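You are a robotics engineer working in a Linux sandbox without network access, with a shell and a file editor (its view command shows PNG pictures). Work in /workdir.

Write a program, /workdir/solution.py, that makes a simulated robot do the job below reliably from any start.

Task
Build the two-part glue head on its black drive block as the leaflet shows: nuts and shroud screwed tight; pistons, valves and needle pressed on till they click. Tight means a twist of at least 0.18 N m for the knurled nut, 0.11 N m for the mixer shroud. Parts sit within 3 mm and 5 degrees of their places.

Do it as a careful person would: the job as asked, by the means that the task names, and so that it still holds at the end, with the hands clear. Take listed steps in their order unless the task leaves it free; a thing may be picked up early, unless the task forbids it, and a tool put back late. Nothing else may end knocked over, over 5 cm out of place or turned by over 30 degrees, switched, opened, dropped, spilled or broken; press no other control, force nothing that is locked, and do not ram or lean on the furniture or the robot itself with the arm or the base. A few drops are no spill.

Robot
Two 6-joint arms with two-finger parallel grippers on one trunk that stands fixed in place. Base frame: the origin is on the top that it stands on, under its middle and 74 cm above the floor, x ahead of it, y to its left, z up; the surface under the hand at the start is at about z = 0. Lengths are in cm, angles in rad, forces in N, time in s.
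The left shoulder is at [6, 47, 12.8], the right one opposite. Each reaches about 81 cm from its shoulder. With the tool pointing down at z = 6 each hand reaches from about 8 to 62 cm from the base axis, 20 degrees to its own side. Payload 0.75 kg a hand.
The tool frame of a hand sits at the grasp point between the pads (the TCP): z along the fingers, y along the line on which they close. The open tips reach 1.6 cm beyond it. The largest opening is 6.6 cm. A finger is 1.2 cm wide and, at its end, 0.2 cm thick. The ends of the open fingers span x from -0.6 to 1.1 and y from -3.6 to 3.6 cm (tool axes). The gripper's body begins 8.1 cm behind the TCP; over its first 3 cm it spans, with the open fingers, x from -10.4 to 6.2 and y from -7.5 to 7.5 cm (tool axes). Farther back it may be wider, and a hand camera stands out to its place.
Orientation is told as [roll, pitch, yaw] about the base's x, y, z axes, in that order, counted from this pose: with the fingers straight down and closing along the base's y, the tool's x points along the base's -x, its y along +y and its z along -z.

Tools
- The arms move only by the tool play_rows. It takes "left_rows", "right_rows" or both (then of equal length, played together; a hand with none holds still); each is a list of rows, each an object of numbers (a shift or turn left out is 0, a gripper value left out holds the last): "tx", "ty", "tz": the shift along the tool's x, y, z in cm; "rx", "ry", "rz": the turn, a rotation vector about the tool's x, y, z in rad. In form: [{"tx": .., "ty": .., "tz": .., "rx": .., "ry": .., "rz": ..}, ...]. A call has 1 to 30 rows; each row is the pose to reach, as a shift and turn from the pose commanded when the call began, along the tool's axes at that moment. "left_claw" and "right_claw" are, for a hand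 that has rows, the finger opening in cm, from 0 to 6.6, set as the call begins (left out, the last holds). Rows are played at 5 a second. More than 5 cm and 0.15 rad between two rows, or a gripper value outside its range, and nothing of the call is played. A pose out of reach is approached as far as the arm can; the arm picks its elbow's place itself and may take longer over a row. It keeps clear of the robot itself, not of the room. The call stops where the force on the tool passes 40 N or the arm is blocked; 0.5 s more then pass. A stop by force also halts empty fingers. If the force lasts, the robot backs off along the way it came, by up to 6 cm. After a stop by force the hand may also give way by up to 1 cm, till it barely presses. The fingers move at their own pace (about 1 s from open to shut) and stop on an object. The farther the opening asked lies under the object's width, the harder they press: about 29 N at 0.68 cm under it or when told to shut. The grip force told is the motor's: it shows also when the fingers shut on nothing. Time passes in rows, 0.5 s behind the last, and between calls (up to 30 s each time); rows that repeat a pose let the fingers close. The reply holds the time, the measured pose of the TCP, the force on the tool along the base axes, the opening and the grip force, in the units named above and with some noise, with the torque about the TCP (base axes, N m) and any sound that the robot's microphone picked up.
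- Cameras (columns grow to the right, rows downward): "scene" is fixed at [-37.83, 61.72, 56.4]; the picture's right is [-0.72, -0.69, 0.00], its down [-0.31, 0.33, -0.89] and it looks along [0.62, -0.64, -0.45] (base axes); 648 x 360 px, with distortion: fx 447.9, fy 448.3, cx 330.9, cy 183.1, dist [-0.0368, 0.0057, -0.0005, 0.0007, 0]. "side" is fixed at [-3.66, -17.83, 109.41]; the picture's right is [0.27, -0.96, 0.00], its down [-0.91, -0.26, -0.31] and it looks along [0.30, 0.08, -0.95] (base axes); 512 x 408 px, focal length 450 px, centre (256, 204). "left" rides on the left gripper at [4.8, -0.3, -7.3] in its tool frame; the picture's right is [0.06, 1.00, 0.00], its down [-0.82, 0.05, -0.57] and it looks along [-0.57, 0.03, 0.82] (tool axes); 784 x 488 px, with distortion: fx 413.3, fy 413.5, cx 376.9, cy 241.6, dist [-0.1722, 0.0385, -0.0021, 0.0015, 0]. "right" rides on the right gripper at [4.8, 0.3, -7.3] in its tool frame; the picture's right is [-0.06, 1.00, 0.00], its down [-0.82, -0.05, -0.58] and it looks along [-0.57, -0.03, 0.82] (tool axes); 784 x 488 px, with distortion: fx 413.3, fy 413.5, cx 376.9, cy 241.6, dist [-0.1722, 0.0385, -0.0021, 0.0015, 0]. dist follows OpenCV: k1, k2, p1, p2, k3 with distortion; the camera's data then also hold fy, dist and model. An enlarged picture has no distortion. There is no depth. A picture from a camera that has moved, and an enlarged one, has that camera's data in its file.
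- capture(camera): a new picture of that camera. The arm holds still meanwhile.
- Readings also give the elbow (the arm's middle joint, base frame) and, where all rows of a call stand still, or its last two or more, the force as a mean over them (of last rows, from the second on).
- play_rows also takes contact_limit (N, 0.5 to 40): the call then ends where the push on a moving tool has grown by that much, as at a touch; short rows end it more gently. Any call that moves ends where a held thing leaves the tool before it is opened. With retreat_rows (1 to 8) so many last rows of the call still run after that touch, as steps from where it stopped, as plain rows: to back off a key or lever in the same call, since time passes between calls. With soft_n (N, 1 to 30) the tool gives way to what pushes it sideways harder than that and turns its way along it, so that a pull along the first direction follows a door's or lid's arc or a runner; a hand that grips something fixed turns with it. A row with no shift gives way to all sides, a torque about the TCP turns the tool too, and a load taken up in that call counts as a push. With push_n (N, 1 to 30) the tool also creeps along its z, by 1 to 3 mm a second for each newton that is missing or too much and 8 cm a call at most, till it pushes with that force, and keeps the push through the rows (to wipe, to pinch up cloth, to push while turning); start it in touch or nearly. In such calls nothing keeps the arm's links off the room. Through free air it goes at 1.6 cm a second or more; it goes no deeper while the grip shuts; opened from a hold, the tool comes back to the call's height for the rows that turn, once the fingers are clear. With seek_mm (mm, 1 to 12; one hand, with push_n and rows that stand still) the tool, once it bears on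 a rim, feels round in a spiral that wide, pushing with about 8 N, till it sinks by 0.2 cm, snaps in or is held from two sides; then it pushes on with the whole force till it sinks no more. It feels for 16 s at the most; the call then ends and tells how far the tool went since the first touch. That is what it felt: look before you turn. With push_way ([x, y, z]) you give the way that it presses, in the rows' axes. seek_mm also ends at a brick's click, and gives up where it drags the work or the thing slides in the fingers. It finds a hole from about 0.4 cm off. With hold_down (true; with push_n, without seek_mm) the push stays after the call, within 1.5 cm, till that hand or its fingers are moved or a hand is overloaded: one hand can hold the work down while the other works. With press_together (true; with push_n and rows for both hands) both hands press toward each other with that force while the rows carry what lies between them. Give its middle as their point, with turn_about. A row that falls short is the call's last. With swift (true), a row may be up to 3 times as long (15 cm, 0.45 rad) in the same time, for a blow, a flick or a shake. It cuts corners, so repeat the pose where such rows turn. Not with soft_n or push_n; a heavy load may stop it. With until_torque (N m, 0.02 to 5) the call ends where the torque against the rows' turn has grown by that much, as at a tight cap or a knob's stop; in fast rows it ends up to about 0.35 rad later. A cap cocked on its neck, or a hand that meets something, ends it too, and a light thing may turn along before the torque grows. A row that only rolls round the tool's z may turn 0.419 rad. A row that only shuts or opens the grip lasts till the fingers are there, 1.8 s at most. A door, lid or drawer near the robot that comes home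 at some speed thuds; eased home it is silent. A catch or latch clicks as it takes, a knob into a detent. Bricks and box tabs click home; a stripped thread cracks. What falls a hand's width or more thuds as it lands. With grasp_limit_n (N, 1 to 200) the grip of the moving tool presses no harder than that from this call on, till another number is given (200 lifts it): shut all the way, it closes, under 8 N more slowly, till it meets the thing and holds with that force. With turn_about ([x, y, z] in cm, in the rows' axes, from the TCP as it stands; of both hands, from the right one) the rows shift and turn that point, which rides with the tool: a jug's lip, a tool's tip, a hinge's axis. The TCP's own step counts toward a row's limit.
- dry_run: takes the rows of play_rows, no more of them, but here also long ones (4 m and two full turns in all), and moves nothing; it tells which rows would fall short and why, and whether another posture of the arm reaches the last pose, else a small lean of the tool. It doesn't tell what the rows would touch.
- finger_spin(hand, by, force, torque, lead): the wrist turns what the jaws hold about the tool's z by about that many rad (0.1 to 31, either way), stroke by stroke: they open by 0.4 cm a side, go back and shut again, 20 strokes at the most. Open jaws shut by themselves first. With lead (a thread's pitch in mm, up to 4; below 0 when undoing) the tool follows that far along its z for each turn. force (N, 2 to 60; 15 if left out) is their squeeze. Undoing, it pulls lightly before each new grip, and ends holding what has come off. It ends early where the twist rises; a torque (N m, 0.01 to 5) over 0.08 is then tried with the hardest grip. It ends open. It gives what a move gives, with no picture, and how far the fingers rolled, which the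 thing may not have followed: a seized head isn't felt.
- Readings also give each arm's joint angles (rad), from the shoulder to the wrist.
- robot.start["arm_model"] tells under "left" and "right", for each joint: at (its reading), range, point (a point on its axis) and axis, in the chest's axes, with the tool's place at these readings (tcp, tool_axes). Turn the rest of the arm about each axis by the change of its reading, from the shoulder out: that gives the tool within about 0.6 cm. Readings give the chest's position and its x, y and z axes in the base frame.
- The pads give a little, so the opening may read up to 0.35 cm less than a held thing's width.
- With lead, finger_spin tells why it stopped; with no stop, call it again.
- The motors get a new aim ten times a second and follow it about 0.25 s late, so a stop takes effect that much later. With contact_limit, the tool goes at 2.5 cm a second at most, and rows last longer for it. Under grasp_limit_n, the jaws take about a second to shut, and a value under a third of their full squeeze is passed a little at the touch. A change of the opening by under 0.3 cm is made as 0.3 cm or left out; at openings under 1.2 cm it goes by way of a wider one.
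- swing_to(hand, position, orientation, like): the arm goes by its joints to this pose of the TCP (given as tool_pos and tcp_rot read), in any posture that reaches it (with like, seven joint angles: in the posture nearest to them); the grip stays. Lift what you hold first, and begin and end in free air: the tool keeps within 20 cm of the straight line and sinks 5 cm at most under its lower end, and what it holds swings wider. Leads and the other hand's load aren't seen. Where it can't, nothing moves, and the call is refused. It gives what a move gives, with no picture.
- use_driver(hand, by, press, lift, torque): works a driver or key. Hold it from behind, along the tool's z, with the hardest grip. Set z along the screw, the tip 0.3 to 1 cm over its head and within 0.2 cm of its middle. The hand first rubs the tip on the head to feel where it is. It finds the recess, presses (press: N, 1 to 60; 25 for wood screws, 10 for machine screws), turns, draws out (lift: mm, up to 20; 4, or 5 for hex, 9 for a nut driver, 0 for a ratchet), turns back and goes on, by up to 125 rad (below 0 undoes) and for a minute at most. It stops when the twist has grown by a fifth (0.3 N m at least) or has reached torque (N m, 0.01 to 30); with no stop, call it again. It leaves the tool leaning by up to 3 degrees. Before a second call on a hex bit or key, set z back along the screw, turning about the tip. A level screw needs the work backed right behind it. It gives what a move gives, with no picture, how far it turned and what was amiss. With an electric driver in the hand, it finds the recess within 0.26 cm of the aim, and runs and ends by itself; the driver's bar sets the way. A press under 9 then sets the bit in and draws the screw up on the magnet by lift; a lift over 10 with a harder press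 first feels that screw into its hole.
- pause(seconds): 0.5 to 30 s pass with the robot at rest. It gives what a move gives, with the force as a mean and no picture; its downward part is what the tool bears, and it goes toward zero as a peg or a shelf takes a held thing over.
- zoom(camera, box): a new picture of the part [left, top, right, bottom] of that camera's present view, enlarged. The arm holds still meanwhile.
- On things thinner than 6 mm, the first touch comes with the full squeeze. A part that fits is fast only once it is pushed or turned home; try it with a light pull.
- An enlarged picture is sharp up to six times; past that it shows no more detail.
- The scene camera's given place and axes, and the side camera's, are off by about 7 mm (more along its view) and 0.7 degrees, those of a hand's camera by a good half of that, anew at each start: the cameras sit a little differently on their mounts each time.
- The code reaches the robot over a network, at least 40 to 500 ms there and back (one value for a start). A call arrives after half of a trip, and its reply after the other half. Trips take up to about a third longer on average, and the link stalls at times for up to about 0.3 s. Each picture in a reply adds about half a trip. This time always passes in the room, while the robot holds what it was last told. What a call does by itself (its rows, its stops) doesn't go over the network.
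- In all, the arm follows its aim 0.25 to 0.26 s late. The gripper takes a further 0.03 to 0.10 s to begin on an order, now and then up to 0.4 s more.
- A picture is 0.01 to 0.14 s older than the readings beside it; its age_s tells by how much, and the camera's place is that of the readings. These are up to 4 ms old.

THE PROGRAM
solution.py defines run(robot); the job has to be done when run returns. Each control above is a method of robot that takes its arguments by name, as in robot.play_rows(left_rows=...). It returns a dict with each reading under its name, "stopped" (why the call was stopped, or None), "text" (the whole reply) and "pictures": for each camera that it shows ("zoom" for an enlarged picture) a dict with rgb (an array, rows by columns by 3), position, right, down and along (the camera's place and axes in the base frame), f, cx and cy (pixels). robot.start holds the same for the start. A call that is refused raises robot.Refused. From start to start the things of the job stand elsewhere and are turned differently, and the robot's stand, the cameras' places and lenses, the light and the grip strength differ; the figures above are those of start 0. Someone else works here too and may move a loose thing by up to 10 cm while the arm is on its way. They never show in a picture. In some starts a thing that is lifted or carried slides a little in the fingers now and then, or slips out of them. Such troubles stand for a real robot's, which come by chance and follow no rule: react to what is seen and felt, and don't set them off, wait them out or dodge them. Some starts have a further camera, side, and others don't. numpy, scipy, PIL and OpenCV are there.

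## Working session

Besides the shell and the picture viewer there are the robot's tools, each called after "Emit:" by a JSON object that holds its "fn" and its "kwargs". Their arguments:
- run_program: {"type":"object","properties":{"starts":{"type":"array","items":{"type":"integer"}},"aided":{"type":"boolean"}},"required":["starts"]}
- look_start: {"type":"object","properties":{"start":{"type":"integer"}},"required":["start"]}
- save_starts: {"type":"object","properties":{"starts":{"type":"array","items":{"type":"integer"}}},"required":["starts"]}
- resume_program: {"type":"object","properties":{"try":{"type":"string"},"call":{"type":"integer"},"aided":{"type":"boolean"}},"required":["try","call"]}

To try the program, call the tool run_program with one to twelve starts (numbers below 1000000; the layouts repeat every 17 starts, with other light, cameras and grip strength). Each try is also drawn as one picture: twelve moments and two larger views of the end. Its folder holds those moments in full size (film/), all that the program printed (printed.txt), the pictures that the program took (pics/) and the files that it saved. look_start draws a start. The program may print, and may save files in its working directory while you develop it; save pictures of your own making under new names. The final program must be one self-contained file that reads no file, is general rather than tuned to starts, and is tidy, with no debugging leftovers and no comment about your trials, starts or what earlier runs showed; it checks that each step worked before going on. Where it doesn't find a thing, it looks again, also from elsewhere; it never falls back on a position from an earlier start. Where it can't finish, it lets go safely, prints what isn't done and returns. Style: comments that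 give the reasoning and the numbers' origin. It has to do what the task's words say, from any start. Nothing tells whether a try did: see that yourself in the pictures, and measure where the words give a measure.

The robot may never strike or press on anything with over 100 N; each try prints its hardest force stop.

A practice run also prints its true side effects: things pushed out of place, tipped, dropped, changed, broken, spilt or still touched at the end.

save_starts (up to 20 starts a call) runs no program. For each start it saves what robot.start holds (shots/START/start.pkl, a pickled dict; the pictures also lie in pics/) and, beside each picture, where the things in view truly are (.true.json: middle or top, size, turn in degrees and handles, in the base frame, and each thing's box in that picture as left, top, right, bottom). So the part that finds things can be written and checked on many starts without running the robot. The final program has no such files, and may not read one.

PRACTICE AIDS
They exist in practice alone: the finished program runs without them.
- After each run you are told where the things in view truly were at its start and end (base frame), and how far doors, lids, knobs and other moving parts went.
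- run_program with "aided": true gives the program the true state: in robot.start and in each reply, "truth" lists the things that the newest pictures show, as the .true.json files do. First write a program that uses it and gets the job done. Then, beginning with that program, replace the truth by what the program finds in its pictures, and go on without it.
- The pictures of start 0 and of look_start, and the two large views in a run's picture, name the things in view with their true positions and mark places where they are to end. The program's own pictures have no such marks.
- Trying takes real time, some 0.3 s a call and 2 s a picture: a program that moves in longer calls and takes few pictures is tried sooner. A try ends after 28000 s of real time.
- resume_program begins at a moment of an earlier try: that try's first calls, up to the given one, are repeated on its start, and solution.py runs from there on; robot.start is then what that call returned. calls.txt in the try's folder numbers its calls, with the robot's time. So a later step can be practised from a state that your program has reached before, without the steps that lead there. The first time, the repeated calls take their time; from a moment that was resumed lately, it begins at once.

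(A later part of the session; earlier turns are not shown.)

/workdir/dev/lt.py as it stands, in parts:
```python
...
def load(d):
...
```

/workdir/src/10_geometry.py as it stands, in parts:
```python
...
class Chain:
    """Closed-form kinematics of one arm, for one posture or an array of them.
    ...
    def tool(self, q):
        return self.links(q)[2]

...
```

```bash
cd /workdir; cat src/20_arm.py; cat src/50_view.py; cat src/58_calibrate.py
```

```text
# ---------------------------------------------------------------- one arm

OPEN, TCP = 6.6, np.zeros(3)
TOUCH = 3.   # N: in free air the hand never seems to bear down this hard
ROW_KEYS = ('tx', 'ty', 'tz', 'rx', 'ry', 'rz')
# N m per rad by which each joint gives way, as the force readings show it.
STIFFNESS = np.array([43., 265, 227, 78, 37, 10.4])


def gap(a, b):
    """Shift and turn, in base axes, from the pose b to the pose a."""
    return np.r_[a[:3, 3] - b[:3, 3], turn_of(a @ inverse(b))]


def plus(T, way):
    """The pose T after such a shift and turn."""
    return pose(T[:3, 3] + way[..., :3], turn(way[..., 3:]) @ T[:3, :3])


class Arm:
    """Moves one arm to true tool poses, in spite of its sag, friction and joint offsets."""

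    def __init__(self, robot, side):
        self.robot, self.side = robot, side
        self.chain = self.true = Chain(side)   # as the robot takes the arm to be, and as it is
        # The camera in the tool's frame: as its pictures tell it, and as it truly sits.
        self.told_mount = self.mount = pose([4.79, .28 * self.chain.mirror, -7.31], about(2, .06 * self.chain.mirror)
                                            @ about(1, -.613) @ about(2, np.pi / 2))
        self.claw = OPEN
        self.clicked = False         # whether a part has been heard to snap home, and not to pop off again
        self.read(robot.start)
        self.rebase()

    def rebase(self):
        """Guesses the commanded pose, which rows start from but no reading tells: at first, and after a stop."""
        self.slack = np.zeros(6)     # where each joint stands in its friction band, -1 to 1
        self.bias = np.zeros(6)      # lead of the commanded pose that the model doesn't explain
        self.aim = self.aim_for(self.q)
        self.checks = 0              # how many long moves have bettered the guess

    def read(self, reply):
        def value(name):
            return np.array(reply[f'{self.side}_{name}'], float)
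        q = np.delete(value('joint angles'), 2)   # the third reading is no joint of this arm
        told = pose(value('tool_pos'), Rotation.from_euler('xyz', value('tcp_rot')).as_matrix() @ TOOL_DOWN)
        # The angles come in steps of 1.5 mrad, the position to 0.1 mm: use both.
        weight = np.repeat([100., 1000.], 3)
        self.q = q + np.linalg.lstsq(np.r_[self.chain.jacobian(q) * weight[:, None], np.eye(6) * 1600],
                                     np.r_[gap(told, self.chain.tool(q)) * weight, np.zeros(6)], rcond=None)[0]
        self.opening, self.force, self.torque = float(value('opening')), value('contact_force'), value('torque')
        self.reply = reply
        heard = str(reply.get('heard'))
        self.clicked = (self.clicked or 'snap' in heard or 'click' in heard) and 'pop' not in heard

    def tool(self, q=None):
        """The true tool pose, now or at the motor angles q."""
        return self.true.tool(self.q if q is None else q)

    def solve(self, T):
        return self.true.solve(T)

    def reach_for(self, tools):
        """Postures for these tool poses.  Where the arm would have to stretch, the hand leans about its TCP."""
        tools = np.array(tools)
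        for _ in range(20):
            postures = self.solve(tools)
            short = ~(postures[:, 2] > JOINT_LOW[2] - .05)
            if not short.any():
                break
            outward = np.cross(tools[short, :3, 2], tools[short, :3, 3] - self.true.shoulder[:3, 3])
            tools[short, :3, :3] = turn(.02 * unit(outward)) @ tools[short, :3, :3]
        return postures

    def drag(self, q):
        """Each joint's sag, and half the width of its friction band.

        Measured by moving to and fro in free air: the sag goes with the moment of the arm's weight,
        and so does the shoulder's friction.
        """
        elbow, wrist, T = self.chain.links(q + np.r_[np.zeros((1, 6)), 1e-4 * np.eye(6)])
        height = elbow[:, 2] + .3 * wrist[:, 2] + 1.2 * T[:, 2, 3]
        moment = (height[1:] - height[0]) / 1e-2
        return .021 * moment, np.array([2, 3.3 + 11 * abs(moment[1]), 6.5, 3.4, 3.6, 3]) / 1000

    def aim_for(self, q, slack=0.):
        """The pose to command so that the motors come to the angles q."""
        sag, friction = self.drag(q)
        return plus(self.chain.tool(q + sag + slack * friction), self.bias)

    def send(self, **arguments):
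        try:
            self.read(self.robot.play_rows(**arguments))
        except self.robot.Refused as why:
            raise Trouble(f'the robot refused a move ({why})') from why

    def play(self, aims, claw=None, **options):
        """Plays commanded poses as rows, 30 to a call.  Tells whether all of them were played."""
        rows, last = [], self.aim
        for aim in aims:   # rows may be 5 cm and 0.15 rad long
            step = gap(aim, last)
            count = int(max(np.linalg.norm(step[:3]) / 4.8, np.linalg.norm(step[3:]) / .145)) + 1
            rows += [plus(last, step * k / count) for k in range(1, count + 1)]
            last = aim
        for part in np.array_split(np.array(rows), -(-len(rows) // 30)):
            steps = inverse(self.aim) @ part
            arguments = {f'{self.side}_rows': [dict(zip(ROW_KEYS, map(float, row)))
                                               for row in np.c_[steps[:, :3, 3], turn_of(steps)]]}
            if claw is not None:
                self.claw = arguments[f'{self.side}_claw'] = float(np.clip(claw, 0, OPEN))
            self.send(**arguments, **options)
            self.aim, claw = part[-1], None
            if self.reply.get('stopped') or 'out of reach' in self.reply['text']:
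                self.rebase()
                return False
        return True

    def follow(self, postures, pace=3.5, claw=None, free=True, **options):
        """Moves along a joint path in rows of about `pace` cm.  Tells whether it got to the end.

        The aim leads each joint by its sag and friction.  What is then left between aim and reading
        in free air is kept as a bias for moves nearby; what is left on average, the guess was off by.
        """
        far = np.linalg.norm(gap(self.tool(postures[-1]), self.tool())[:3]) > 8
        if far:
            self.bias = np.zeros(6)
        aims, slack, q = [], self.slack, self.q
        for goal in np.minimum(postures, [WAIST_STOP] + [np.inf] * 5):
            fine = np.linspace(q, goal, 9)
            T = self.chain.tool(fine)
            step = inverse(T[:-1]) @ T[1:]
            count = int(8 * max(np.linalg.norm(step[:, :3, 3], axis=1).max() / pace,
                                np.linalg.norm(turn_of(step), axis=1).max() / .125,
                                np.abs(fine[1] - fine[0]).max() / .16)) + 1
            for row in np.linspace(q, goal, count + 1)[1:]:
                slack = np.clip(slack + (goal - q) / count / .0012, -1, 1)
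                aims.append(self.aim_for(row, slack))
            q = goal
        if not self.play(aims, claw, **options):
            return False
        self.slack = slack
        if free and self.bearing() < TOUCH:
            if far:
                self.checks += 1
                self.aim = plus(self.aim, gap(self.aim_for(self.q, slack), self.aim) * max(1 / (self.checks + .5), .2))
            self.bias += gap(self.aim, self.aim_for(self.q, slack))
        return True

    def line(self, goal, step=1.):
        """Postures along the straight line from the present tool pose to the goal."""
        T = self.tool()
        way = gap(goal, T)
        share = np.linspace(0, 1, int(max(np.linalg.norm(way[:3]) / step, np.linalg.norm(way[3:]) / .1)) + 2)[1:, None]
        postures = self.reach_for(plus(T, share * way))
        if np.isnan(postures).any() or np.abs(np.diff(np.r_[[self.q], postures], axis=0)).max() > 1:
            raise Trouble('a straight move leaves the reach of the arm')
        return postures

    def slide(self, goal, pace=1.5, claw=None, **options):
        """Moves the tool straight to the goal through free air."""
        if not self.follow(self.line(goal, pace * .95), pace, claw, **options):
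            raise Trouble('the hand met something')

    def miss(self, goal, point=TCP):
        """How far a point of the tool, and its turn, are from where the goal has them."""
        return gap(goal @ pose(point), self.tool() @ pose(point))

    def nudge(self, goal, point):
        """One small correction that puts sideways accuracy first.

        Turning a big joint round means crossing its whole friction band, which spoils more than it
        mends; so those only go on the way they last went, and the others make up for them.
        """
        J = self.true.jacobian(self.q)
        J[:3] += np.cross(J[3:].T, self.tool()[:3, :3] @ point).T
        weight = np.diag([50., 50, 10, 150, 150, 150])
        one_way = np.sign(self.slack) * [0, 1, 1, 0, 1, 0]
        low, high = np.where(one_way > 0, 0, -np.inf), np.where(one_way < 0, 0, np.inf)
        high[0] = WAIST_STOP - self.q[0]
        step = lsq_linear(np.r_[weight @ J, np.eye(6) * 60], np.r_[weight @ self.miss(goal, point), np.zeros(6)],
                          (low, high)).x
        if not self.follow([self.q + step] * 2):
            raise Trouble('the hand met something')

    def creep(self, goal, within, point=TCP):
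        """Comes down to the goal in ever smaller steps that each mend the last one's error, or till it touches."""
        miss = self.miss(goal, point)
        if np.hypot(*miss[:2]) > .35:
            self.slide(shifted(goal, Z * max(-miss[2] - .4, 1.3)))
        drop = -self.miss(goal, point)[2]
        if drop > .45:   # this sets all joints going the way of the descent
            self.slide(shifted(goal, Z * min(drop - .35, .6)))
        for tried in range(9):
            miss = self.miss(goal, point)
            log('creep', self, miss)  # DEV
            within += .02 * (tried > 3)   # each step scatters by up to a millimetre of its own
            if np.hypot(*miss[:2]) < within and -miss[2] < .1 + within or self.bearing() > TOUCH:
                break
            self.nudge(shifted(goal, Z * np.clip(-miss[2] - .1, 0, .35 / 3 ** tried)), point)

    def arrive(self, goal, point=TCP):
        """Creeps to a goal, and starts over from just above it if that ends badly.  Tells whether it is there."""
        for attempt in range(3):
            drop = -self.miss(goal, point)[2]
            if attempt or drop < -.2:
                self.slide(shifted(goal, Z * max(drop + .9, 1.3)))
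            self.creep(shifted(goal, .06 * attempt * Z), .08, point)
            if self.bearing() > TOUCH:
                self.relax()
            miss = self.miss(goal, point)
            if np.hypot(*miss[:2]) < .14 + .05 * attempt and abs(miss[2]) < .22 + .05 * attempt:
                return True
        return False

    def bearing(self):
        """With how many newtons, at the least, the hand bears down on something.

        The force reading is made of the joints' torques, as if it acted at the wrist.  What the shoulder
        gives beyond its own friction (measured while going down in free air) is good to a newton.
        """
        axis = self.chain.jacobian(self.q)[3:, 1]
        lever = np.cross(axis, self.chain.links(self.q)[1] - self.chain.shoulder[:3, 3]) / 100
        friction = .26 + 61 * abs(self.drag(self.q)[0][1])
        return (lever @ self.force + axis @ self.torque + friction) / min(lever[2], -.2)

    def pushing(self, force, q, point):
        """The pose to command so that a point of the tool, held at the posture q, exerts a force."""
        load = np.r_[force, np.cross(self.tool(q)[:3, :3] @ point, force)]
        bend = self.chain.jacobian(q).T @ load / 100 / STIFFNESS
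        return self.aim_for(q + bend, np.clip(bend / .01, -1, 1))

    def ramp(self, aim, rows):
        """Commanded poses that lead evenly from the present one to another."""
        return [plus(self.aim, gap(aim, self.aim) * k / rows) for k in range(1, rows + 1)]

    def press(self, force, goal, point, rows=3):
        """Pushes a point of the tool down with about this force, and steers it over the goal meanwhile."""
        miss = self.miss(goal, point)
        if self.bearing() > TOUCH:   # under load the arm drifts aside, and a thin part would buckle
            self.bias[:2] += np.clip(.7 * miss[:2], -.15, .15)
        aim = self.pushing(-force * Z, self.reach_for([shifted(goal, -Z * miss[2])])[0], point)
        self.play(self.ramp(aim, rows) + [aim])

    def relax(self):
        """Takes the strain out of the arm, so that it doesn't jump when the fingers open."""
        self.slack = np.zeros(6)
        self.play(self.ramp(self.aim_for(self.q), 2))

    def roll(self, angle, claw=None, wait=0, **options):
        """Turns the last joint alone, once the fingers have had `wait` rows to move.  Tells if it got there."""
        angles = np.r_[np.zeros(wait), np.linspace(0, angle, 2 + int(abs(angle) / .41))[1:]]
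        arguments = {f'{self.side}_rows': [{'rz': float(value)} for value in angles]}
        if claw is not None:
            self.claw = arguments[f'{self.side}_claw'] = float(claw)
        self.send(**arguments, **options)
        self.aim = self.aim @ pose(rotation=about(2, angle))
        if self.reply.get('stopped'):
            self.rebase()
        return not self.reply.get('stopped')

    def grip(self, claw, rows=1, **options):
        self.play([self.aim] * rows, claw, **options)
# ---------------------------------------------------------------- pictures

# What one shut finger and its carriage cover, as seen from the camera; triangulated, in the tool's frame.
FINGER_OUTLINE = np.array([[.8, 0, 1.7], [2.1, 2.2, -3.6], [2.3, 8, -3.6], [-3.4, 8, -6.5], [-3.4, .8, -6.5],
                           [-.3, 0, 1.75], [.8, 0, 1.7]])


class View:
    """A picture of a hand's camera, with the posture in which it was taken."""

    def __init__(self, arm, picture):
        self.arm, self.opening = arm, arm.opening
        axes = Rotation.from_matrix(np.column_stack([picture[name] for name in ('right', 'down', 'along')]))
        self.q = arm.chain.solve(pose(picture['position'], axes.as_matrix()) @ inverse(arm.told_mount))
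        self.rgb = cv2.GaussianBlur(np.ascontiguousarray(picture['rgb'], np.uint8), (0, 0), .7)
        self.focal = np.array([picture['f'], picture.get('fy') or picture['f']], np.float32)
        self.centre = np.array([picture['cx'], picture['cy']], np.float32)
        self.lens = [float(k) for k in picture.get('dist', [0] * 4)][:4]
        self.colours = None
        self.place()

    def place(self):
        """Works out where the camera was and what the fingers cover, by the arm's present calibration."""
        self.tool = self.arm.tool(self.q)
        self.pose = self.tool @ self.arm.mount
        self.free = np.ones(self.rgb.shape[:2], np.uint8)
        outline = np.linspace(FINGER_OUTLINE[:-1], FINGER_OUTLINE[1:], 8, axis=1).reshape(-1, 3) + Y * self.opening / 2
        for sign in 1, -1:
            cv2.fillPoly(self.free, [self.pixels(carry(self.tool, outline * [1, sign, 1])).astype(np.int32)], 0)
        self.free = cv2.erode(self.free, np.ones((11, 11), np.uint8))

    def pixels(self, points):
        """Where points of the base frame show.  Those behind the camera land far outside the picture."""
        x, y, z = np.moveaxis(carry(inverse(self.pose).astype(points.dtype), points), -1, 0)
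        z = np.maximum(z, .3 * np.hypot(x, y) + 1e-3)
        x, y = x / z, y / z
        k1, k2, p1, p2 = self.lens
        rr = x * x + y * y
        grow = 1 + rr * (k1 + k2 * rr) + 2 * (p1 * y + p2 * x)
        return np.stack([x * grow + p2 * rr, y * grow + p1 * rr], -1) * self.focal + self.centre

    def shows(self, points):
        """Which points are in the picture and not behind a finger.  Between the pads nothing is."""
        pixels = self.pixels(points)
        between = np.abs(carry(inverse(self.tool), points)[..., 1]) < self.opening / 2 + .25
        half = np.divide(self.rgb.shape[1::-1], 2)
        inside = (np.abs(pixels - half) < half - 4).all(-1)
        return inside & (between | (pick(self.free, pixels, 0) > 0))

    def edge_peaks(self, pixels, normals, reach):
        """The strongest edges that cross each normal: their distances along it, and strengths from 0 to 1."""
        steps = np.arange(-reach - 2, reach + 3)
        lines = pixels[:, None] + steps[:, None] * normals[:, None]
        profile = sum(cv2.remap(self.rgb, (lines + aside * normals[:, None, ::-1] * [1, -1]).astype(np.float32), None,
                                cv2.INTER_LINEAR, borderMode=cv2.BORDER_REPLICATE) / 3 for aside in (-1.5, 0, 1.5))
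        slope = np.linalg.norm(profile[:, 2:] - profile[:, :-2], axis=2)
        before, at, after = slope[:, :-2], slope[:, 1:-1], slope[:, 2:]
        offsets = steps[2:-2] + np.clip((before - after) / np.minimum(2 * (before - 2 * at + after), -1e-6), -.5, .5)
        contrast = (at > before) * (at >= after) * at / (profile[:, 2:-2].mean(2) + 40)
        best = np.argsort(-contrast, axis=1)[:, :7]
        contrast = np.take_along_axis(contrast, best, 1)
        return np.take_along_axis(offsets, best, 1), contrast ** 2 / (contrast ** 2 + .18 ** 2)

    def unexplained(self, known):
        """The colour of each pixel, or UNKNOWN where a finger or a known thing accounts for it."""
        if self.colours is None:
            self.colours = colours_of(self.rgb, self.free == 0)
        colours = np.where(self.free > 0, self.colours, UNKNOWN).astype(np.uint8)
        for thing in known:
            expected = np.zeros_like(colours)   # one bit for each colour
            every = [PALE, DARK] + [colour for _, own, allowed in thing.kind.paint for colour in (*own, *allowed)]
            for centre, (hx, hy, hz), r in thing.kind.prisms:
                rim = circle(centre, r + .15)[0] if r else rectangle(centre, X * (hx + .3), Y * (hy + .3))[0]
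                patches = [(np.linspace(rim - Z * hz, rim + Z * hz, 2 + int(hz / 2)), every)]
                if not r and hx > 1:   # a flat top shows its own coat only, so a part that lies on it stands out
                    top = rectangle(centre + Z * hz, X * (hx - .2), Y * (hy - .2))[0]
                    patches.append((top, sum(thing.kind.coat(centre[2]), [])))
                for points, shown in patches:
                    points = carry(thing.pose, points)
                    points = points[(points - self.pose[:3, 3]) @ self.pose[:3, 2] > 1]
                    if len(points):
                        cv2.fillConvexPoly(expected, cv2.convexHull(self.pixels(points).astype(np.int32)),
                                           sum(1 << colour for colour in set(shown)))
            colours[expected >> colours & 1 > 0] = UNKNOWN
        return colours


def pick(image, pixels, outside):
    """The values of an image at pixels."""
    column, row = np.moveaxis((pixels + 1.5).astype(np.int32), -1, 0)
    framed = cv2.copyMakeBorder(image, 1, 1, 1, 1, cv2.BORDER_CONSTANT, value=outside)
    return framed[np.clip(row, 0, len(framed) - 1), np.clip(column, 0, framed.shape[1] - 1)]


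# Logarithms of red over green and of blue over green, less the mat's own, which takes out the colour cast.
# Orange is there twice, as it washes out in bright light.
GREY_RED = .52
HUES = [(MAT, 0, 0), (PALE, GREY_RED, .06), (BLUE, .1, .45), (RED, 1.15, .05), (ORANGE, 1.05, -.4),
        (ORANGE, .8, -.2), (YELLOW, .62, -.5), (GREEN, -.3, -.27)]


def colours_of(rgb, fingers):
    """Names the colour of each pixel.  Greys are pale or dark by comparison with the mat.

    How strong the colours are is told by how far the grey of the fingers lies from the mat's green.
    """
    light = np.log(rgb + np.float32(10))
    r, g, b = (some := light[::5, ::5].reshape(-1, 3)).T
    usual = np.log([[60., 100, 93]] * 100)   # counts only if hardly any mat is in view
    light -= np.median(np.r_[some[(g - r > .2) & (np.abs(g - b - .08) < .25)], usual], axis=0)
    red, blue = light[..., 0] - light[..., 1], light[..., 2] - light[..., 1]
    red *= GREY_RED / np.clip(np.median(red[fingers]), .48, .9)
    nearest = np.argmin([(red - u) ** 2 + 3 * (blue - v) ** 2 for _, u, v in HUES], 0)
    colours = np.array([hue[0] for hue in HUES], np.uint8)[nearest]
    colours[(colours == PALE) & (light.mean(2) < .27)] = DARK
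    return colours


def viewpoints(arm, room, target, distances, slant=.6):
    """Postures in which the camera sees the target just beyond the fingertips, from many sides."""
    side, tilt, spin, far = np.random.default_rng(0).random((4, 600))
    R = about(2, 6.28 * side) @ about(1, slant * np.sqrt(tilt)) @ about(2, 6.28 * spin) @ about(0, np.pi)
    eyes = target - R[:, :, 2] * np.interp(far, [0, 1], distances)[:, None]
    postures = arm.solve(pose(eyes, R @ about(0, -.1)) @ inverse(arm.mount))
    postures = postures[(joint_room(postures) > .05) & (np.abs(postures[:, [3, 5]]) < [1.3, 1.7]).all(1)]
    return postures[room.clearance(arm, postures, OPEN) > 2.5]
# ---------------------------------------------------------------- calibration
# The hands lie degrees from where they are read, mostly because each joint's reading is off by a fixed
# amount.  Things that stand still, seen from many sides, tell these errors and how the cameras sit.

# The usual size of each of a chain's errors, then of the shift and the turn of the camera on its mount.
USUAL_ERRORS = np.repeat([.03, .15, .2, .004, .25, .005], [6, 2, 3, 3, 3, 3])


def calibrate(sightings):
    """Sets the arms' errors and the things' places, from pairs of a view and a fit in its camera's frame."""
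    views, fits = zip(*sightings)
    arms, things = list({view.arm: 0 for view in views}), list({fit.thing: 0 for fit in fits})
    owner, shown = np.array([[arms.index(view.arm), things.index(fit.thing)] for view, fit in sightings]).T
    q, places = np.array([view.q for view in views]), np.array([thing.pose for thing in things])
    seen = inverse(np.array([fit.pose for fit in fits])) @ np.array([fit.frame for fit in fits])
    # A fit is half as good as its edges claim; the arm repeats its model to 0.3 mm and 1.5 mrad.
    scatter = 4 * np.linalg.inv([fit.information + 1e-3 * np.eye(6) for fit in fits])
    roots = np.linalg.cholesky(np.linalg.inv(scatter + np.diag(np.repeat([.03, .0015], 3) ** 2)))
    usual = np.r_[np.tile(USUAL_ERRORS, len(arms)), np.tile([3, 3, .1], len(things))]

    def misfits(x):
        own, moves = np.split(x * usual, [len(USUAL_ERRORS) * len(arms)])
        cameras, moves = np.empty_like(seen), moves.reshape(-1, 3)
        for i, (arm, errors) in enumerate(zip(arms, np.split(own, len(arms)))):
            arm.true, arm.mount = Chain(arm.side, errors[:14]), arm.told_mount @ pose(errors[14:17], turn(errors[17:]))
            cameras[owner == i] = arm.tool(q[owner == i]) @ arm.mount
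        now = pose(places[:, :3, 3] + moves * [1, 1, 0], about(2, moves[:, 2]) @ places[:, :3, :3])
        for thing, where in zip(things, now):
            thing.pose = where
        left = inverse(cameras) @ now[shown] @ seen
        return np.einsum('ij,ijk->ik', np.c_[left[:, :3, 3], turn_of(left)], roots)

    x, trust = np.zeros(len(usual)), np.ones((len(fits), 1))
    for _ in range(5):   # Gauss-Newton; a view whose fit went astray counts less each time
        misfit = (trust * misfits(x)).ravel()
        J = np.array([(trust * misfits(x + step)).ravel() - misfit for step in 1e-4 * np.eye(len(x))]) * 1e4
        x -= np.linalg.solve(J @ J.T + np.eye(len(x)), J @ misfit + x)
        sizes = np.linalg.norm(misfits(x), axis=1)
        trust = 1 / np.hypot(1, (sizes[:, None] / max(2.5, 1.5 * np.median(sizes))) ** 2)
```

```bash
cd /workdir; cat src/60_cell.py; cat dev/tmount.py; cat dev/tmount2.py; cat exp/dev.py; cat exp/first.py
```

```text
# ---------------------------------------------------------------- the work cell

def slab(x0, x1, top):
    return Thing(Kind('slab', boxes=[((x1 - x0) / 2, 60, 0, top, 0)]), pose([(x0 + x1) / 2, 0, 0]))


# Until things are found the hands stay above whatever may be there: the tie rods are 11.6 cm high, the
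# leaflet at the back 26.5.
UNSEEN = [slab(0, 56, 13), slab(43, 70, 27)]
# Big and gaudy things are looked for first, so that they can't be taken for the small and pale ones.
GAUDY = [LEAFLET, PEG_BOARD, MANIFOLD, RESIN_BARREL, HARDENER_BARREL, NUT, NUT]
FAINT = [VALVE, VALVE, SHROUD, LARGE_PISTON, MIXER, SMALL_PISTON, NEEDLE]
TO_FIND = GAUDY + FAINT  # DEV
# Seen from 37 cm, these spots cover one arm's half of the table about twice over.
SURVEY_SPOTS = np.array([[40, 11, 0], [24, 11, 0], [8, 11, 0], [8, 34, 0], [24, 34, 0], [40, 34, 0.]])
# A right fit finds over half of a thing's edges and has a score near 1; wrong ones stay well under that.
GOOD_FIT, LIKELY, SURE = .45, .75, .95


class Cell:
    """The two arms, and what is known of the things on the table."""

    def __init__(self, robot):
        self.robot, self.block = robot, None
        self.arms = [Arm(robot, side) for side in ('left', 'right')]
        self.things = [Thing(POST, pose())] + [Thing(STAND, pose(place)) for place in STANDS]
        self.surveyed = False

    def known(self, *without):
        return [thing for thing in self.things if thing not in without]

    def room(self, *without, also=()):
        """Bins and boxes may stand from 26 cm behind the block on, though not where a part lies."""
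        if not self.surveyed:
            return Room(self.known(*without) + UNSEEN)
        front = max([self.block.pose[0, 3] + 25.5] + [thing.middle[0] + 3 for thing in self.things if thing.kind.width])
        return Room([*self.known(*without), *also, slab(front, 70, 9)])

    def travel(self, arm, goal, opening=OPEN, holding=None):
        """Takes a hand to a posture.  holding: the part in its fingers, and the part's pose in the tool's frame."""
        if joint_room(goal) < -.06:
            raise Trouble('out of reach')
        if holding:
            part, held = holding
            balls = part.kind.balls()
            room, hand = self.room(part), (arm.opening, np.c_[carry(held, balls[:, :3]), balls[:, 3]])
        else:
            room, hand = self.room(), (max(opening, arm.opening), None)
        try:
            path = room.route(arm, goal, *hand)
        except Trouble:
            if room.clearance(arm, arm.q, *hand)[0] > 2.2:
                raise
            for waypoint in way_up(arm.tool(), 3):   # the hand is hemmed in
                arm.slide(waypoint)
            path = room.route(arm, goal, *hand)
        if not arm.follow(path, claw=None if holding else opening):
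            raise Trouble('the hand was stopped on its way')

    def park(self, *arms):
        """Takes hands aside, out of the other one's way and sight."""
        for arm in arms:
            aside = pose([30, -42 * arm.chain.mirror, 28], TOOL_DOWN)
            if np.linalg.norm(gap(aside, arm.tool())[:3]) > 8:
                self.travel(arm, arm.solve(aside), arm.claw)

    def other(self, arm):
        return self.arms[arm is self.arms[0]]

    def picture(self, arm):
        view = View(arm, self.robot.capture(camera=arm.side)['pictures'][arm.side])
        log('picture', arm, view)  # DEV
        arm.q = view.q
        return view

    def look_from(self, arm, posture):
        self.park(self.other(arm))
        self.travel(arm, posture)
        return self.picture(arm)

    def look_at(self, target, distances, arms=None, whim=0., along=Z):
        """A picture from nearly above a place, with little travel.  With whim, from another side each time.

        The line of sight leans towards `along` or against it, the more the longer that vector is.
        """
        room, choices = Room(self.things + UNSEEN), []
        for farther in 0, 8, 16:
            for arm in arms or self.arms:
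                postures = viewpoints(arm, room, target, np.add(distances, farther), .5 + farther / 40)
                aligned = np.abs((arm.tool(postures) @ arm.mount)[:, :3, 2] @ along)
                costs = np.linalg.norm((postures - arm.q) * JOINT_LEVERS, axis=1) / 30 - 6 * aligned
                choices += [(cost + whim * CHANCE.random(), arm, q) for cost, q in zip(costs, postures)]
            if choices:
                return self.look_from(*min(choices, key=lambda choice: choice[0])[1:])
        raise Trouble('no hand can look at that place')

    def spot_block(self, view):
        """Fits the block in a picture from an arm whose errors aren't known, so that the table seems off by 3 cm."""
        colours = [view.unexplained([])]
        fits = [Fit(Thing(BLOCK, where), [view], pose(carry(where, 2 * Z), view.pose[:3, :3]),
                    [.4, .4, 1.5, .05, .05, .05], starts=32)
                for table in (0, -3, 3) for where in guesses(BLOCK, STANDING, [view], colours, [], 4, table=table)
                if where[0, 0] > 0]   # it is bolted down with its letters towards the robot
        if fits:
            best = max(fits, key=lambda fit: fit.quality * fit.amount ** .5)
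            return Fit(Thing(BLOCK, best.pose), [view], view.pose, [.2, .2, .5, .005, .005, .01])

    def calibrate_arm(self, arm, sightings):
        """Looks at the block from afar, then from postures as unlike as can be.  Gives the views and their fits."""
        for attempt in range(5):
            view = self.look_at(np.array([22., 0, 3]), (38, 44), [arm], whim=attempt)
            fit = self.spot_block(view)
            log('first', fit)  # DEV
            if not fit or fit.quality < GOOD_FIT + .05 or fit.amount < 100:
                continue
            level = pose(fit.pose[:3, 3] * [1, 1, 0], about(2, turn_of(fit.pose)[2]))
            block = fit.thing = self.block or Thing(BLOCK, level)
            own = [(view, fit)]
            calibrate(sightings + own)
            postures = viewpoints(arm, self.room(), carry(block.pose, 4 * Z), (20, 28), .9)
            weights = np.array([3, 2, 2, 1, 1, .6])
            postures = list(postures[scattered(postures * weights, 6, [arm.q * weights])])
            while postures:
                view = self.look_from(arm, postures.pop(np.abs(np.array(postures) - arm.q).max(1).argmin()))
                fit = Fit(block, [view], view.pose, np.repeat([1.2, .05], 3) / (1 + len(own)), starts=48)
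                log('cal', fit)  # DEV
                if fit.quality > GOOD_FIT:
                    own.append((view, fit))
                    calibrate(sightings + own)
            if len(own) > 4:
                self.block = block
                return own
        raise Trouble('the drive block was not found')

    def recalibrate(self, views, landmarks):
        """Calibrates the arms anew with every good sighting of these level things."""
        sightings = []
        for view in views:
            view.place()
            for thing in landmarks:
                fit = Fit(thing, [view], view.pose, [.2, .2, .2, .005, .005, .005], self.things, starts=8)
                if fit.amount > .6 * thing.kind.radius + 6 and fit.quality > GOOD_FIT + .03:
                    sightings.append((view, fit))
        calibrate(sightings)
        for view in views:
            view.place()

    def search(self, kind, views, spots, attitudes, known, back=WORK_BACK):
        """Finds a thing in the views.  Takes a close look where in doubt, and looks at the spots if it is not there."""
        spots, examined, thorough = list(spots), [], len(spots) > 8
        while True:
            fits = find(kind, views, known, attitudes, back) if views else []
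            log('find', kind, fits)  # DEV
            rivals = [fit for fit in fits if fit.score > max(fits[0].score - .15, LIKELY - .2)]
            places = [Thing(kind, fit.pose).middle for fit in rivals]
            clear = rivals and len(views) > 1 and rivals[0].score > SURE and np.ptp(places, axis=0).max() < 2
            doubtful = [place for place in places if all(np.linalg.norm(place - other) > 4 for other in examined)]
            if doubtful and not clear and kind.radius < 8.5 and len(examined) < 6:
                examined.append(doubtful[0])
                views.append(self.look_at(doubtful[0], (19, 24)))
            elif rivals and rivals[0].score > LIKELY - .15 * (thorough and not spots):   # it is nowhere else
                found = Thing(kind, rivals[0].pose)
                if kind in PISTONS and is_lying(found.pose):   # its ends differ only where one of them is seen
                    view = self.look_at(found.middle, (17, 23), along=3 * found.pose[:3, 2])
                    return examine(found, view, known).pose
                return found.pose
            elif spots:
                views.append(self.look_at(spots.pop(0), (30, 38), whim=2.))
            else:
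                return None

    def survey(self):
        """Calibrates the arms, and finds the block, the parts and what stands in the way."""
        sightings, views = [], []
        for arm in self.arms:
            sightings += self.calibrate_arm(arm, sightings)
            views += [self.look_at(spot * [1, -arm.chain.mirror, 1], (34, 40), [arm]) for spot in SURVEY_SPOTS]
        self.things.append(self.block)
        close = [view for view, _ in sightings]
        self.recalibrate(close + views, [self.block])
        for kinds in GAUDY, FAINT:
            for kind in kinds:
                attitudes = [LYING] if kind is LEAFLET else [STANDING] if kind is PEG_BOARD else [STANDING, LYING]
                where = self.search(kind, views, self.everywhere() * (kind is not PEG_BOARD), attitudes, self.things)
                if where is not None:
                    self.things.append(Thing(kind, where, 1. if kind is LEAFLET else .25))
                elif kind is not PEG_BOARD:
                    raise Trouble(f'the {kind.name} was not found')
            # Things that stand on the table tie the calibration down far from the block.
            loose = [thing for thing in self.things if thing.kind in GAUDY + FAINT]
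            landmarks = [thing for thing in loose if thing.pose[2, 2] > .99 and thing.pose[2, 3] < .3]
            for thing in landmarks:
                thing.pose = pose(thing.pose[:3, 3] * [1, 1, 0], about(2, turn_of(thing.pose)[2]))
            self.recalibrate(close + views, [self.block] + landmarks)
            for thing in loose:
                if thing not in landmarks:
                    thing.pose = settle(thing, views, self.things, .15).pose
        self.surveyed = True

    def everywhere(self, near=np.zeros(3)):
        """The spots that cover the table, the nearest first."""
        return sorted(np.r_[SURVEY_SPOTS, SURVEY_SPOTS * [1, -1, 1]], key=lambda spot: np.linalg.norm(spot - near))

    def find_again(self, part, near):
        """Finds a part that was moved or has fallen, and is likely to be near a place."""
        around = near * [1, 1, 0] + np.array([[0, 0, 0], [6, 6, 0], [6, -6, 0], [-6, -6, 0], [-6, 6, 0]])
        attitudes = [STANDING, LYING] + [UPSIDE_DOWN] * part.kind.flips + [ON_RIM] * (part.kind is NUT)
        views = []
        for back, spots in (WORK_BACK, [*around, *self.everywhere(near)]), (TABLE_BACK, [[-6, 22, 0], [-6, -22, 0]]):
            where = self.search(part.kind, views, np.array(spots), attitudes, self.known(part), back)
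            if where is not None:
                part.pose = where
                return
        raise Trouble(f'the {part.kind.name} is lost')
from ev import *
rows=[]
for d in sorted(glob.glob('/workdir/runs/04[1345]*')+glob.glob('/workdir/runs/03[2356]*')+glob.glob('/workdir/runs/049*')):
    try: E,calls=pickle.load(open(d+'/events.pkl','rb'))
    except Exception: continue
    o=[]
    for side in('left','right'):
        ch=Chain(side); D=np.array([np.r_[ch.tool(e[1]['q'])[:3,:3].T@e[2][:3],1000*ch.tool(e[1]['q'])[:3,:3].T@e[2][3:]] for e in E if e[0]=='picture' and e[1]['side']==side])
        o.append(np.median(D,0))
    rows.append((d.split('/')[-1],*o))
A=np.array([np.r_[r[1],r[2]] for r in rows]); print(len(A),'runs; sd',A.std(0),'median abs',np.median(abs(A),0))
for r in rows:
    if max(abs(r[1][:3]).max(),abs(r[2][:3]).max())>.06 or max(abs(r[1][3:]).max(),abs(r[2][3:]).max())>2.5: print(*r)
from ev import *
for n in (137,60,59,64,30,107,114,116,4,14,0,1):
    class R: start=pickle.load(open(f'/workdir/shots/{n}/start.pkl','rb'))
    o=[]
    for side in('left','right'):
        a=Arm(R,side); p=R.start['pictures'][side]
        C=pose(p['position'],Rotation.from_matrix(np.column_stack([p[k] for k in('right','down','along')])).as_matrix())
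        M=inverse(a.chain.tool(a.q))@C; g=gap(M@inverse(a.told_mount),np.eye(4))
        o.append(np.r_[g[:3],g[3:]*1000])
    print(n,*o)
r=Run('049_start137'); print([ (c[0],list(c[2].keys())) for c in r.calls if c[0]=='capture'][0])
# development logging (appended to the program while developing)
import sys,time,traceback,pickle,os
np.set_printoptions(precision=2,suppress=True,linewidth=220)
class Rec:
    def __init__(s,robot): s.r=robot; s.start=robot.start; s.Refused=robot.Refused; s.n=0; s.truth=[]; s.clock=0; s.calls=[]
    def __getattr__(s,name):
        def f(**k):
            r=getattr(s.r,name)(**k); s.n+=1; s.clock=r.get('clock',s.clock)
            if name in('capture','zoom'): s.truth=r.get('truth') or []; s.npic=s.n
            s.calls.append((name,k,{a:b for a,b in r.items() if a not in('pictures','truth','text')}))
            x=[l[:110] for l in r['text'].split('\n') if 'heard' in l or 'stopped' in l or 'out of reach' in l]
            if x and 'torque grew' not in x[0]: out('   !',*x)
            return r
        return f
LOG=None; REC=None; JOB=None; EVENTS=[]; SUMMARY=[]
def out(*a):
    print(REC.n if REC else 0,*a,file=LOG,flush=True)
def aligned():
    B=JOB.cell.block.pose; b=B[:2,3]; N=np.array([min((14.5,19.5,24.5),key=lambda x:abs(x-b[0])),min((-8,-3,2,7),key=lambda y:abs(y-b[1])),0]); return B@pose(-N)
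def truth_of(kind,where):
    t=[o for o in REC.truth if o['name']==kind.name]
    if not t or JOB.cell.block is None: return None,None
    m=Thing(kind,where).middle; A=aligned(); o=min(t,key=lambda o:np.linalg.norm(carry(A,o['centre'])-m)); return m-carry(A,o['centre']),o
def versus(kind,where):
    e,o=truth_of(kind,where)
    return '' if o is None else 'err %s tilt %.0f/%s'%(e,np.degrees(np.arccos(where[2,2])),o['tilt'])
def state(view):
    a=view.arm; return dict(n=view.n,side=a.side,q=view.q,opening=view.opening,true=(a.true.offsets,a.true.upper,a.true.fore,a.true.shoulder),mount=a.mount,things=[(t.kind.name,t.pose) for t in JOB.cell.things],truth=view.truth)
def lean_of(G): return np.degrees(np.arccos(-G[2,2]))*np.sign(G[2,0]+1e-9)
def log(what,*a):
    if what=='picture':
        arm,view=a; view.n=REC.n; view.truth=REC.truth; d=gap(arm.tool(view.q),arm.tool()); EVENTS.append(('picture',state(view),d))
    elif what in('first','cal'): out(what,a[0] and 'q %.2f a %.0f'%(a[0].quality,a[0].amount))
    elif what=='recal': out(what,len(a[0]),np.percentile(a[0],[50,90,100]))
    elif what=='find': out(what,a[0].name,'; '.join('%s z%.1f c%.2f q%.2f s%.2f'%(Thing(a[0],f.pose).middle[:2],f.pose[2,2],f.colour,f.quality,f.score) for f in a[1][:2]))
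    elif what=='surveyed': out('surveyed at',REC.clock,'block',a[0].cell.block.pose[:2,3],'cpu %.0f'%time.process_time())
    elif what=='plan':
        part,c=a; out('PLAN',part.kind.name,part.middle,c.arm.side,'lean %.0f'%lean_of(c.grasp.pose),'*'*c.grasp.makeshift,'cost %.1f (%.1f %.1f)'%(c.cost,*c.c),'seat' if c.to_seat else ('stand' if c.goal[2,2]>.7 else 'lay',c.goal[:2,3]))
    elif what in('before','in hand','anchor','flipped','seated'):
        part,fit,view=a; m=getattr(fit,'motion',np.zeros(6)); col=getattr(fit,'colour',None)
        out(' ',what,'q %.2f a %.0f'%(fit.quality,fit.amount),m[:3],np.degrees(m[3:]).round(1),versus(part.kind,fit.pose),'' if col is None else 'c %.2f'%col)
        EVENTS.append((what,state(view),dict(kind=part.kind.name,prior=fit.thing.pose,pose=fit.pose,frame=fit.frame,play=fit.play,quality=fit.quality,others=[(t.kind.name,t.pose) for t in fit.others])))
    elif what=='gripped': part,arm,tool=a; out('  gripped',arm.opening,gap(arm.tool(),tool)[:3],'B %.0f'%arm.bearing())
    elif what in('stroke','twist'): part,arm,tool,x=a; out('   ',what,'%.2f tw %.2f'%(x,-arm.torque@arm.tool()[:3,2]),-arm.miss(tool,Z)[:3],arm.opening)
    elif what=='creep': EVENTS.append(('creep',dict(n=REC.n),(a[1],a[0].bearing(),a[0].bias.copy())))
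    elif what=='trouble': out('TROUBLE',repr(a[0])); SUMMARY.append('%d:%s'%(REC.n,str(a[0])[:28]))
    elif what=='done': out('DONE',a[1].kind.name,REC.clock)
    elif len(a)==4 and isinstance(a[1],Arm):
        part,arm,goal,foot=a; m=-arm.miss(goal,foot); out('   ',what,m[:3],np.degrees(m[3:5]).round(1),'B %.0f'%arm.bearing(),arm.opening,'CLICK'*arm.clicked)
    else: out(what,*a)
_run,_Job=run,Job
class Job(_Job):
    def __init__(s,robot):
        global JOB; JOB=s; _Job.__init__(s,robot)
def run(robot):
    global LOG,REC
    LOG=open('log.txt','w'); REC=Rec(robot)
    try: _run(REC)
    except Exception: traceback.print_exc(file=LOG); SUMMARY.append(traceback.format_exc()[-200:])
    finally:
        pickle.dump((EVENTS,REC.calls),open('events.pkl','wb')); LOG.flush()
        print('done',sum(bool(p and p.home) for p in JOB.parts()),'calls',REC.n,'cpu %.0f'%time.process_time(),'|'.join(SUMMARY)[:400])
# experiment: only the first steps
def _build(self):
    cell=self.cell; cell.survey()
    for step in self.steps:
        step.part=max((t for t in cell.known(*self.parts()) if t.kind is step.kind),key=lambda t:t.middle[1])
    log('surveyed',self)
    for a in cell.arms: out(a.side,'off',a.true.offsets*1000,'upper',a.true.upper,a.true.fore,'sh',gap(a.true.shoulder,a.chain.shoulder)*[1,1,1,1000,1000,1000],'mount',gap(a.mount,a.told_mount)*[1,1,1,1000,1000,1000])
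    for step in self.steps[:3]:
        if not self.persist(step,lambda:self.advance(step),1): raise Trouble(f'{step.kind.name}')
        step.part.pose=self.seat(step); log('done',self,step)
    raise Trouble('experiment ends')
_Job.build=_build
```

```bash
cd /workdir; export OMP_NUM_THREADS=1; python3 dev/tmount2.py; python3 dev/tmount.py; cat dev/t137.py; ls runs | tail -30
```

```text
137 [ 0.45 -0.04  0.25 -0.24  0.39  0.5 ] [-0.04 -0.01 -0.   -0.06 -1.02  0.92]
60 [ 0.08 -0.06 -0.02 -0.28 -0.67 -0.35] [ 0.17  0.01  0.11 -0.37 -0.85  0.17]
59 [-0.12 -0.06  0.1   0.3  -0.19 -0.84] [ 0.01  0.01  0.   -0.   -0.59 -0.96]
64 [-0.05 -0.04  0.12  0.19  1.02  0.39] [-0.    0.01  0.01 -0.81  0.88  0.87]
30 [ 0.19 -0.09  0.04  0.61  0.82 -0.67] [ 0.    0.01  0.02  1.34  1.95 -0.54]
107 [ 0.08 -0.04 -0.02 -1.    0.66 -0.81] [-0.02  0.02  0.    0.08  0.47 -0.89]
114 [ 0.02  0.1  -0.    1.8  -1.37 -1.13] [ 0.   -0.01 -0.02  0.54 -0.49 -0.71]
116 [-0.02 -0.12 -0.03  1.22 -0.59  2.33] [ 0.   -0.01 -0.01  0.73 -0.77  3.91]
4 [ 0.1  -0.04 -0.04 -0.    0.85 -0.05] [-0.05  0.03 -0.01 -0.6  -0.48  0.61]
14 [ 0.05  0.08 -0.04  0.53 -1.13 -1.79] [-0.02 -0.01 -0.01 -0.65 -1.71 -0.23]
0 [-0.06 -0.08 -0.02  0.01  0.04  0.76] [-0.01  0.02 -0.01 -0.23 -1.23  0.31]
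1 [-0.03 -0.02 -0.04 -0.24 -0.84 -1.16] [ 0.02  0.03  0.   -0.39 -0.28 -1.37]
('capture', ['stopped', 'taken'])
97 runs; sd [0.06 0.05 0.04 0.52 0.55 0.87 0.03 0.01 0.02 0.52 0.47 0.85] median abs [0.03 0.04 0.01 0.32 0.37 0.75 0.01 0.01 0.01 0.33 0.36 0.58]
032_start37 [-0.03 -0.06  0.    0.52  0.34 -0.95] [-0.01  0.01  0.01 -0.2  -0.15 -0.  ]
032_start39 [-0.04 -0.07 -0.02 -0.54 -0.62 -0.63] [-0.01  0.02  0.    0.14 -0.74  0.23]
032_start43 [-0.04 -0.03 -0.    0.4  -0.48  1.23] [-0.    0.    0.02 -0.42  0.18  2.51]
032_start44 [-0.04 -0.08 -0.03  0.32 -0.75  0.97] [-0.02 -0.    0.   -0.72  0.22  1.24]
033_start51 [ 0.02 -0.07 -0.01 -0.59 -0.43 -1.06] [-0.02 -0.    0.    0.41 -1.07  0.02]
033_start52 [ 0.02 -0.07  0.01  0.36 -1.05 -0.8 ] [-0.01  0.    0.01 -0.03 -0.15  0.44]
035_start59 [-0.11 -0.01  0.11  0.23  0.09 -1.14] [-0.02  0.02  0.    0.13 -0.55 -0.45]
035_start60 [ 0.08 -0.    0.02  0.05  0.21 -1.28] [ 0.18  0.03  0.12 -0.73  0.38  0.11]
035_start61 [ 0.03 -0.07 -0.    1.04 -0.12 -2.18] [-0.01  0.01  0.    0.08  0.05 -1.18]
035_start62 [ 0.    0.07 -0.01  0.08 -0.66 -0.18] [ 0.01  0.   -0.    0.17 -0.45  0.77]
035_start64 [-0.11 -0.06  0.14  0.55 -0.03  0.27] [-0.01  0.01  0.01 -0.66  0.    0.74]
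035_start66 [ 0.02  0.06 -0.01 -1.38 -0.95 -0.26] [-0.01  0.   -0.    1.79 -1.33  0.94]
036_start60 [ 0.03 -0.03  0.   -0.03 -0.09 -0.76] [ 0.16  0.02  0.13 -0.36 -0.22  0.09]
036_start71 [-0.07 -0.   -0.03 -0.19 -0.24  0.43] [-0.01  0.01  0.01  0.36 -0.18  0.78]
036_start73 [ 0.01  0.06  0.03 -0.08  0.52 -1.06] [ 0.01  0.   -0.   -0.43 -0.08 -0.19]
041_start100 [-0.03 -0.07 -0.01 -0.16 -0.24  0.11] [-0.03  0.    0.01  0.05 -0.22  0.99]
041_start102 [-0.06 -0.03 -0.   -0.03 -0.49  0.27] [-0.01  0.01  0.02 -0.02 -0.25  0.64]
041_start103 [-0.01 -0.04 -0.   -0.3  -0.38 -1.04] [0.07 0.02 0.05 0.13 0.1  0.08]
041_start94 [ 0.05 -0.06 -0.   -0.45  0.27  0.78] [-0.01  0.    0.01 -1.17 -0.09  1.52]
041_start97 [-0.07  0.06 -0.04 -0.32 -1.81 -0.15] [ 0.    0.01  0.01  0.16 -1.34  1.52]
041_start99 [-0.02  0.07 -0.04 -0.3  -0.25 -0.85] [-0.01  0.01  0.01 -0.23 -0.62  0.5 ]
043_start14 [ 0.07  0.03 -0.01  0.32 -0.48 -1.23] [-0.01 -0.01 -0.    0.31  0.16 -0.23]
043_start30 [ 0.13 -0.07  0.08  0.82  0.12 -1.21] [-0.01  0.01 -0.   -0.02  0.55 -0.42]
043_start4 [-0.   -0.06 -0.01  0.68  0.54 -0.75] [-0.02  0.   -0.    0.04 -0.55  0.01]
043_start97 [-0.06  0.08 -0.04 -0.82 -1.91 -0.09] [ 0.01  0.02  0.02  0.26 -0.44  0.98]
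044_start107 [ 0.02 -0.1  -0.01  0.77  0.51 -0.65] [-0.02  0.01  0.   -0.53  0.51  0.1 ]
044_start109 [ 0.03  0.06  0.01 -1.01  0.51 -0.9 ] [ 0.    0.   -0.   -0.55 -0.76 -0.11]
044_start110 [ 0.04  0.02 -0.01  0.07 -0.28  1.94] [-0.   -0.01 -0.   -0.12  0.18  2.75]
044_start111 [ 0.01 -0.07  0.    0.74 -0.03  0.43] [-0.    0.01  0.01 -0.56 -0.31  1.46]
044_start114 [ 0.05  0.07 -0.02  1.43 -0.34 -1.24] [ 0.01 -0.01  0.    0.03  0.22  0.17]
045_start114 [ 0.08  0.05  0.   -0.15 -0.84 -1.08] [-0.01 -0.01 -0.    0.52 -0.72  0.15]
045_start116 [-0.04 -0.05 -0.   -0.15 -0.28  2.06] [-0.01 -0.01  0.01 -0.21  0.13  3.15]
045_start117 [ 0.07 -0.01 -0.02  0.46 -0.34 -1.08] [-0.02 -0.   -0.01  0.03 -0.06 -0.25]
045_start120 [ 0.03 -0.07  0.01 -0.05 -0.06 -0.56] [-0.02  0.    0.01 -0.56  0.24 -0.18]
045_start123 [ 0.02 -0.08 -0.02  0.07 -0.49  0.23] [-0.01 -0.    0.   -0.46 -0.34  1.  ]
049_start137 [ 0.39 -0.1   0.25  0.32  0.07  0.28] [-0.01  0.02 -0.   -1.09 -0.04  0.83]
from ev import *
r=Run('049_start137')
for e in r.E:
    if e[0]=='picture' and e[1]['n']>60:
        f=r.files[e[1]['n']]; j=json.load(open(f[:-4]+'.json'))
        print(e[1]['n'],e[1]['side'],'moved since reply',e[2][:3],(e[2][3:]*1000).round(1),'age',j.get('age_s'),'q',e[1]['q'])
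    if e[0]=='anchor':
        d=e[2]; M=d['pose']@inverse(d['prior']); s=carry(d['prior'],[0,2.1,4.6]); print('   anchor corr at seat',carry(M,s)-s,'block',d['prior'][:3,3],np.degrees(turn_of(d['prior'])[2]))
    if e[0] in('in hand','before'):
        d=e[2]; print('  ',e[0],Thing(KINDS[d['kind']],d['pose']).middle,[(o['centre'],o.get('tilt')) for o in e[1]['truth'] if o['name']==d['kind']])
v=r.view(73); print(v.arm.mount, v.arm.told_mount, v.tool)
mont([r.show(n) for n in(66,73,99,172)],'/tmp/a.png',2,.9)
045_start124
046_start125
046_start126
046_start127
046_start128
046_start129
046_start130
046_start131
046_start132
046_start133
046_start134
046_start135
046_start136
047_start1
047_start2
047_start5
047_start9
048_start137
048_start138
048_start139
048_start140
048_start141
048_start142
048_start143
048_start144
048_start145
048_start146
048_start147
048_start148
049_start137
```

```bash
cd /workdir; export OMP_NUM_THREADS=1; cat > dev/tmount3.py <<'E'
from ev import *
for d in ('049_start137','044_start107','045_start123','043_start30','035_start59','036_start60','041_start97'):
    E,calls=pickle.load(open('/workdir/runs/'+d+'/events.pkl','rb'))
    for side in('left','right'):
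        ch=Chain(side); P=[e for e in E if e[0]=='picture' and e[1]['side']==side]
        q=np.array([e[1]['q'] for e in P]); D=np.array([e[2] for e in P]); R=ch.tool(q)[:,:3,:3]
        T=np.c_[np.einsum('nji,nj->ni',R,D[:,:3]),1000*np.einsum('nji,nj->ni',R,D[:,3:])]
        B=np.c_[D[:,:3],1000*D[:,3:]]
        mad=lambda A:1.48*np.median(abs(A-np.median(A,0)),0)
        np.set_printoptions(precision=3)
        print(d,side,len(P),'tool med',np.median(T,0),'mad',mad(T),'| base med',np.median(B,0),'mad',mad(B)[:3])
E
cd dev; python3 tmount3.py
```

```text
049_start137 left 21 tool med [ 0.391 -0.1    0.251  0.318  0.073  0.278] mad [0.058 0.054 0.047 1.986 1.31  1.525] | base med [-0.314  0.267 -0.123 -0.245 -0.095 -0.313] mad [0.101 0.113 0.12 ]
049_start137 right 22 tool med [-0.013  0.016 -0.004 -1.086 -0.041  0.834] mad [0.039 0.029 0.024 1.221 1.503 1.11 ] | base med [ 0.026  0.009  0.01   0.607  0.095 -1.239] mad [0.041 0.036 0.038]
044_start107 left 39 tool med [ 0.019 -0.097 -0.011  0.77   0.506 -0.652] mad [0.077 0.042 0.038 1.098 0.92  0.652] | base med [-0.105 -0.037  0.024  0.308  0.969  1.145] mad [0.016 0.021 0.022]
044_start107 right 36 tool med [-0.018  0.01   0.005 -0.529  0.51   0.099] mad [0.025 0.024 0.026 1.088 1.675 0.921] | base med [ 0.009  0.015 -0.002  0.933  1.266  0.003] mad [0.022 0.024 0.029]
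045_start123 left 27 tool med [ 0.019 -0.076 -0.016  0.069 -0.492  0.234] mad [0.078 0.047 0.041 1.05  1.251 0.954] | base med [-0.111  0.01   0.013 -0.746  0.414 -0.359] mad [0.03  0.027 0.029]
045_start123 right 51 tool med [-0.013 -0.002  0.003 -0.463 -0.34   1.002] mad [0.037 0.026 0.028 1.014 0.957 0.68 ] | base med [ 0.009 -0.012 -0.004  0.47   0.345 -0.973] mad [0.023 0.022 0.036]
043_start30 left 32 tool med [ 0.127 -0.067  0.079  0.822  0.119 -1.212] mad [0.08  0.066 0.043 1.521 1.755 0.956] | base med [-0.138 -0.055 -0.038 -1.29   0.641  1.5  ] mad [0.095 0.081 0.044]
043_start30 right 28 tool med [-0.015  0.013 -0.003 -0.023  0.552 -0.417] mad [0.026 0.018 0.024 0.775 1.313 1.988] | base med [ 0.     0.008  0.002 -1.208  1.047  0.593] mad [0.021 0.016 0.026]
035_start59 left 37 tool med [-0.114 -0.012  0.115  0.227  0.09  -1.138] mad [0.053 0.047 0.034 0.746 0.846 0.719] | base med [ 0.032 -0.08  -0.12  -0.202 -0.204  1.369] mad [0.062 0.067 0.028]
035_start59 right 36 tool med [-0.018  0.016  0.001  0.13  -0.548 -0.447] mad [0.021 0.027 0.033 1.19  0.603 0.911] | base med [-0.024  0.011 -0.003  0.463  0.185  0.813] mad [0.019 0.031 0.023]
036_start60 left 34 tool med [ 0.026 -0.029  0.004 -0.027 -0.091 -0.755] mad [0.057 0.095 0.042 0.648 0.96  0.77 ] | base med [-0.093 -0.028  0.005  0.082 -0.226  0.688] mad [0.019 0.027 0.025]
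036_start60 right 39 tool med [ 0.16   0.021  0.13  -0.364 -0.215  0.088] mad [0.02  0.016 0.033 1.114 1.362 0.804] | base med [-0.099 -0.02  -0.08   0.957 -0.409 -0.195] mad [0.081 0.192 0.074]
041_start97 left 33 tool med [-0.065  0.056 -0.039 -0.323 -1.813 -0.147] mad [0.087 0.053 0.036 1.954 1.454 0.881] | base med [ 0.12  -0.016  0.022 -1.973 -1.346  0.2  ] mad [0.025 0.04  0.048]
041_start97 right 37 tool med [ 0.002  0.009  0.015  0.158 -1.335  1.521] mad [0.036 0.03  0.049 1.802 1.574 1.531] | base med [-0.005 -0.011 -0.014 -1.53  -1.327 -1.194] mad [0.027 0.033 0.041]
```

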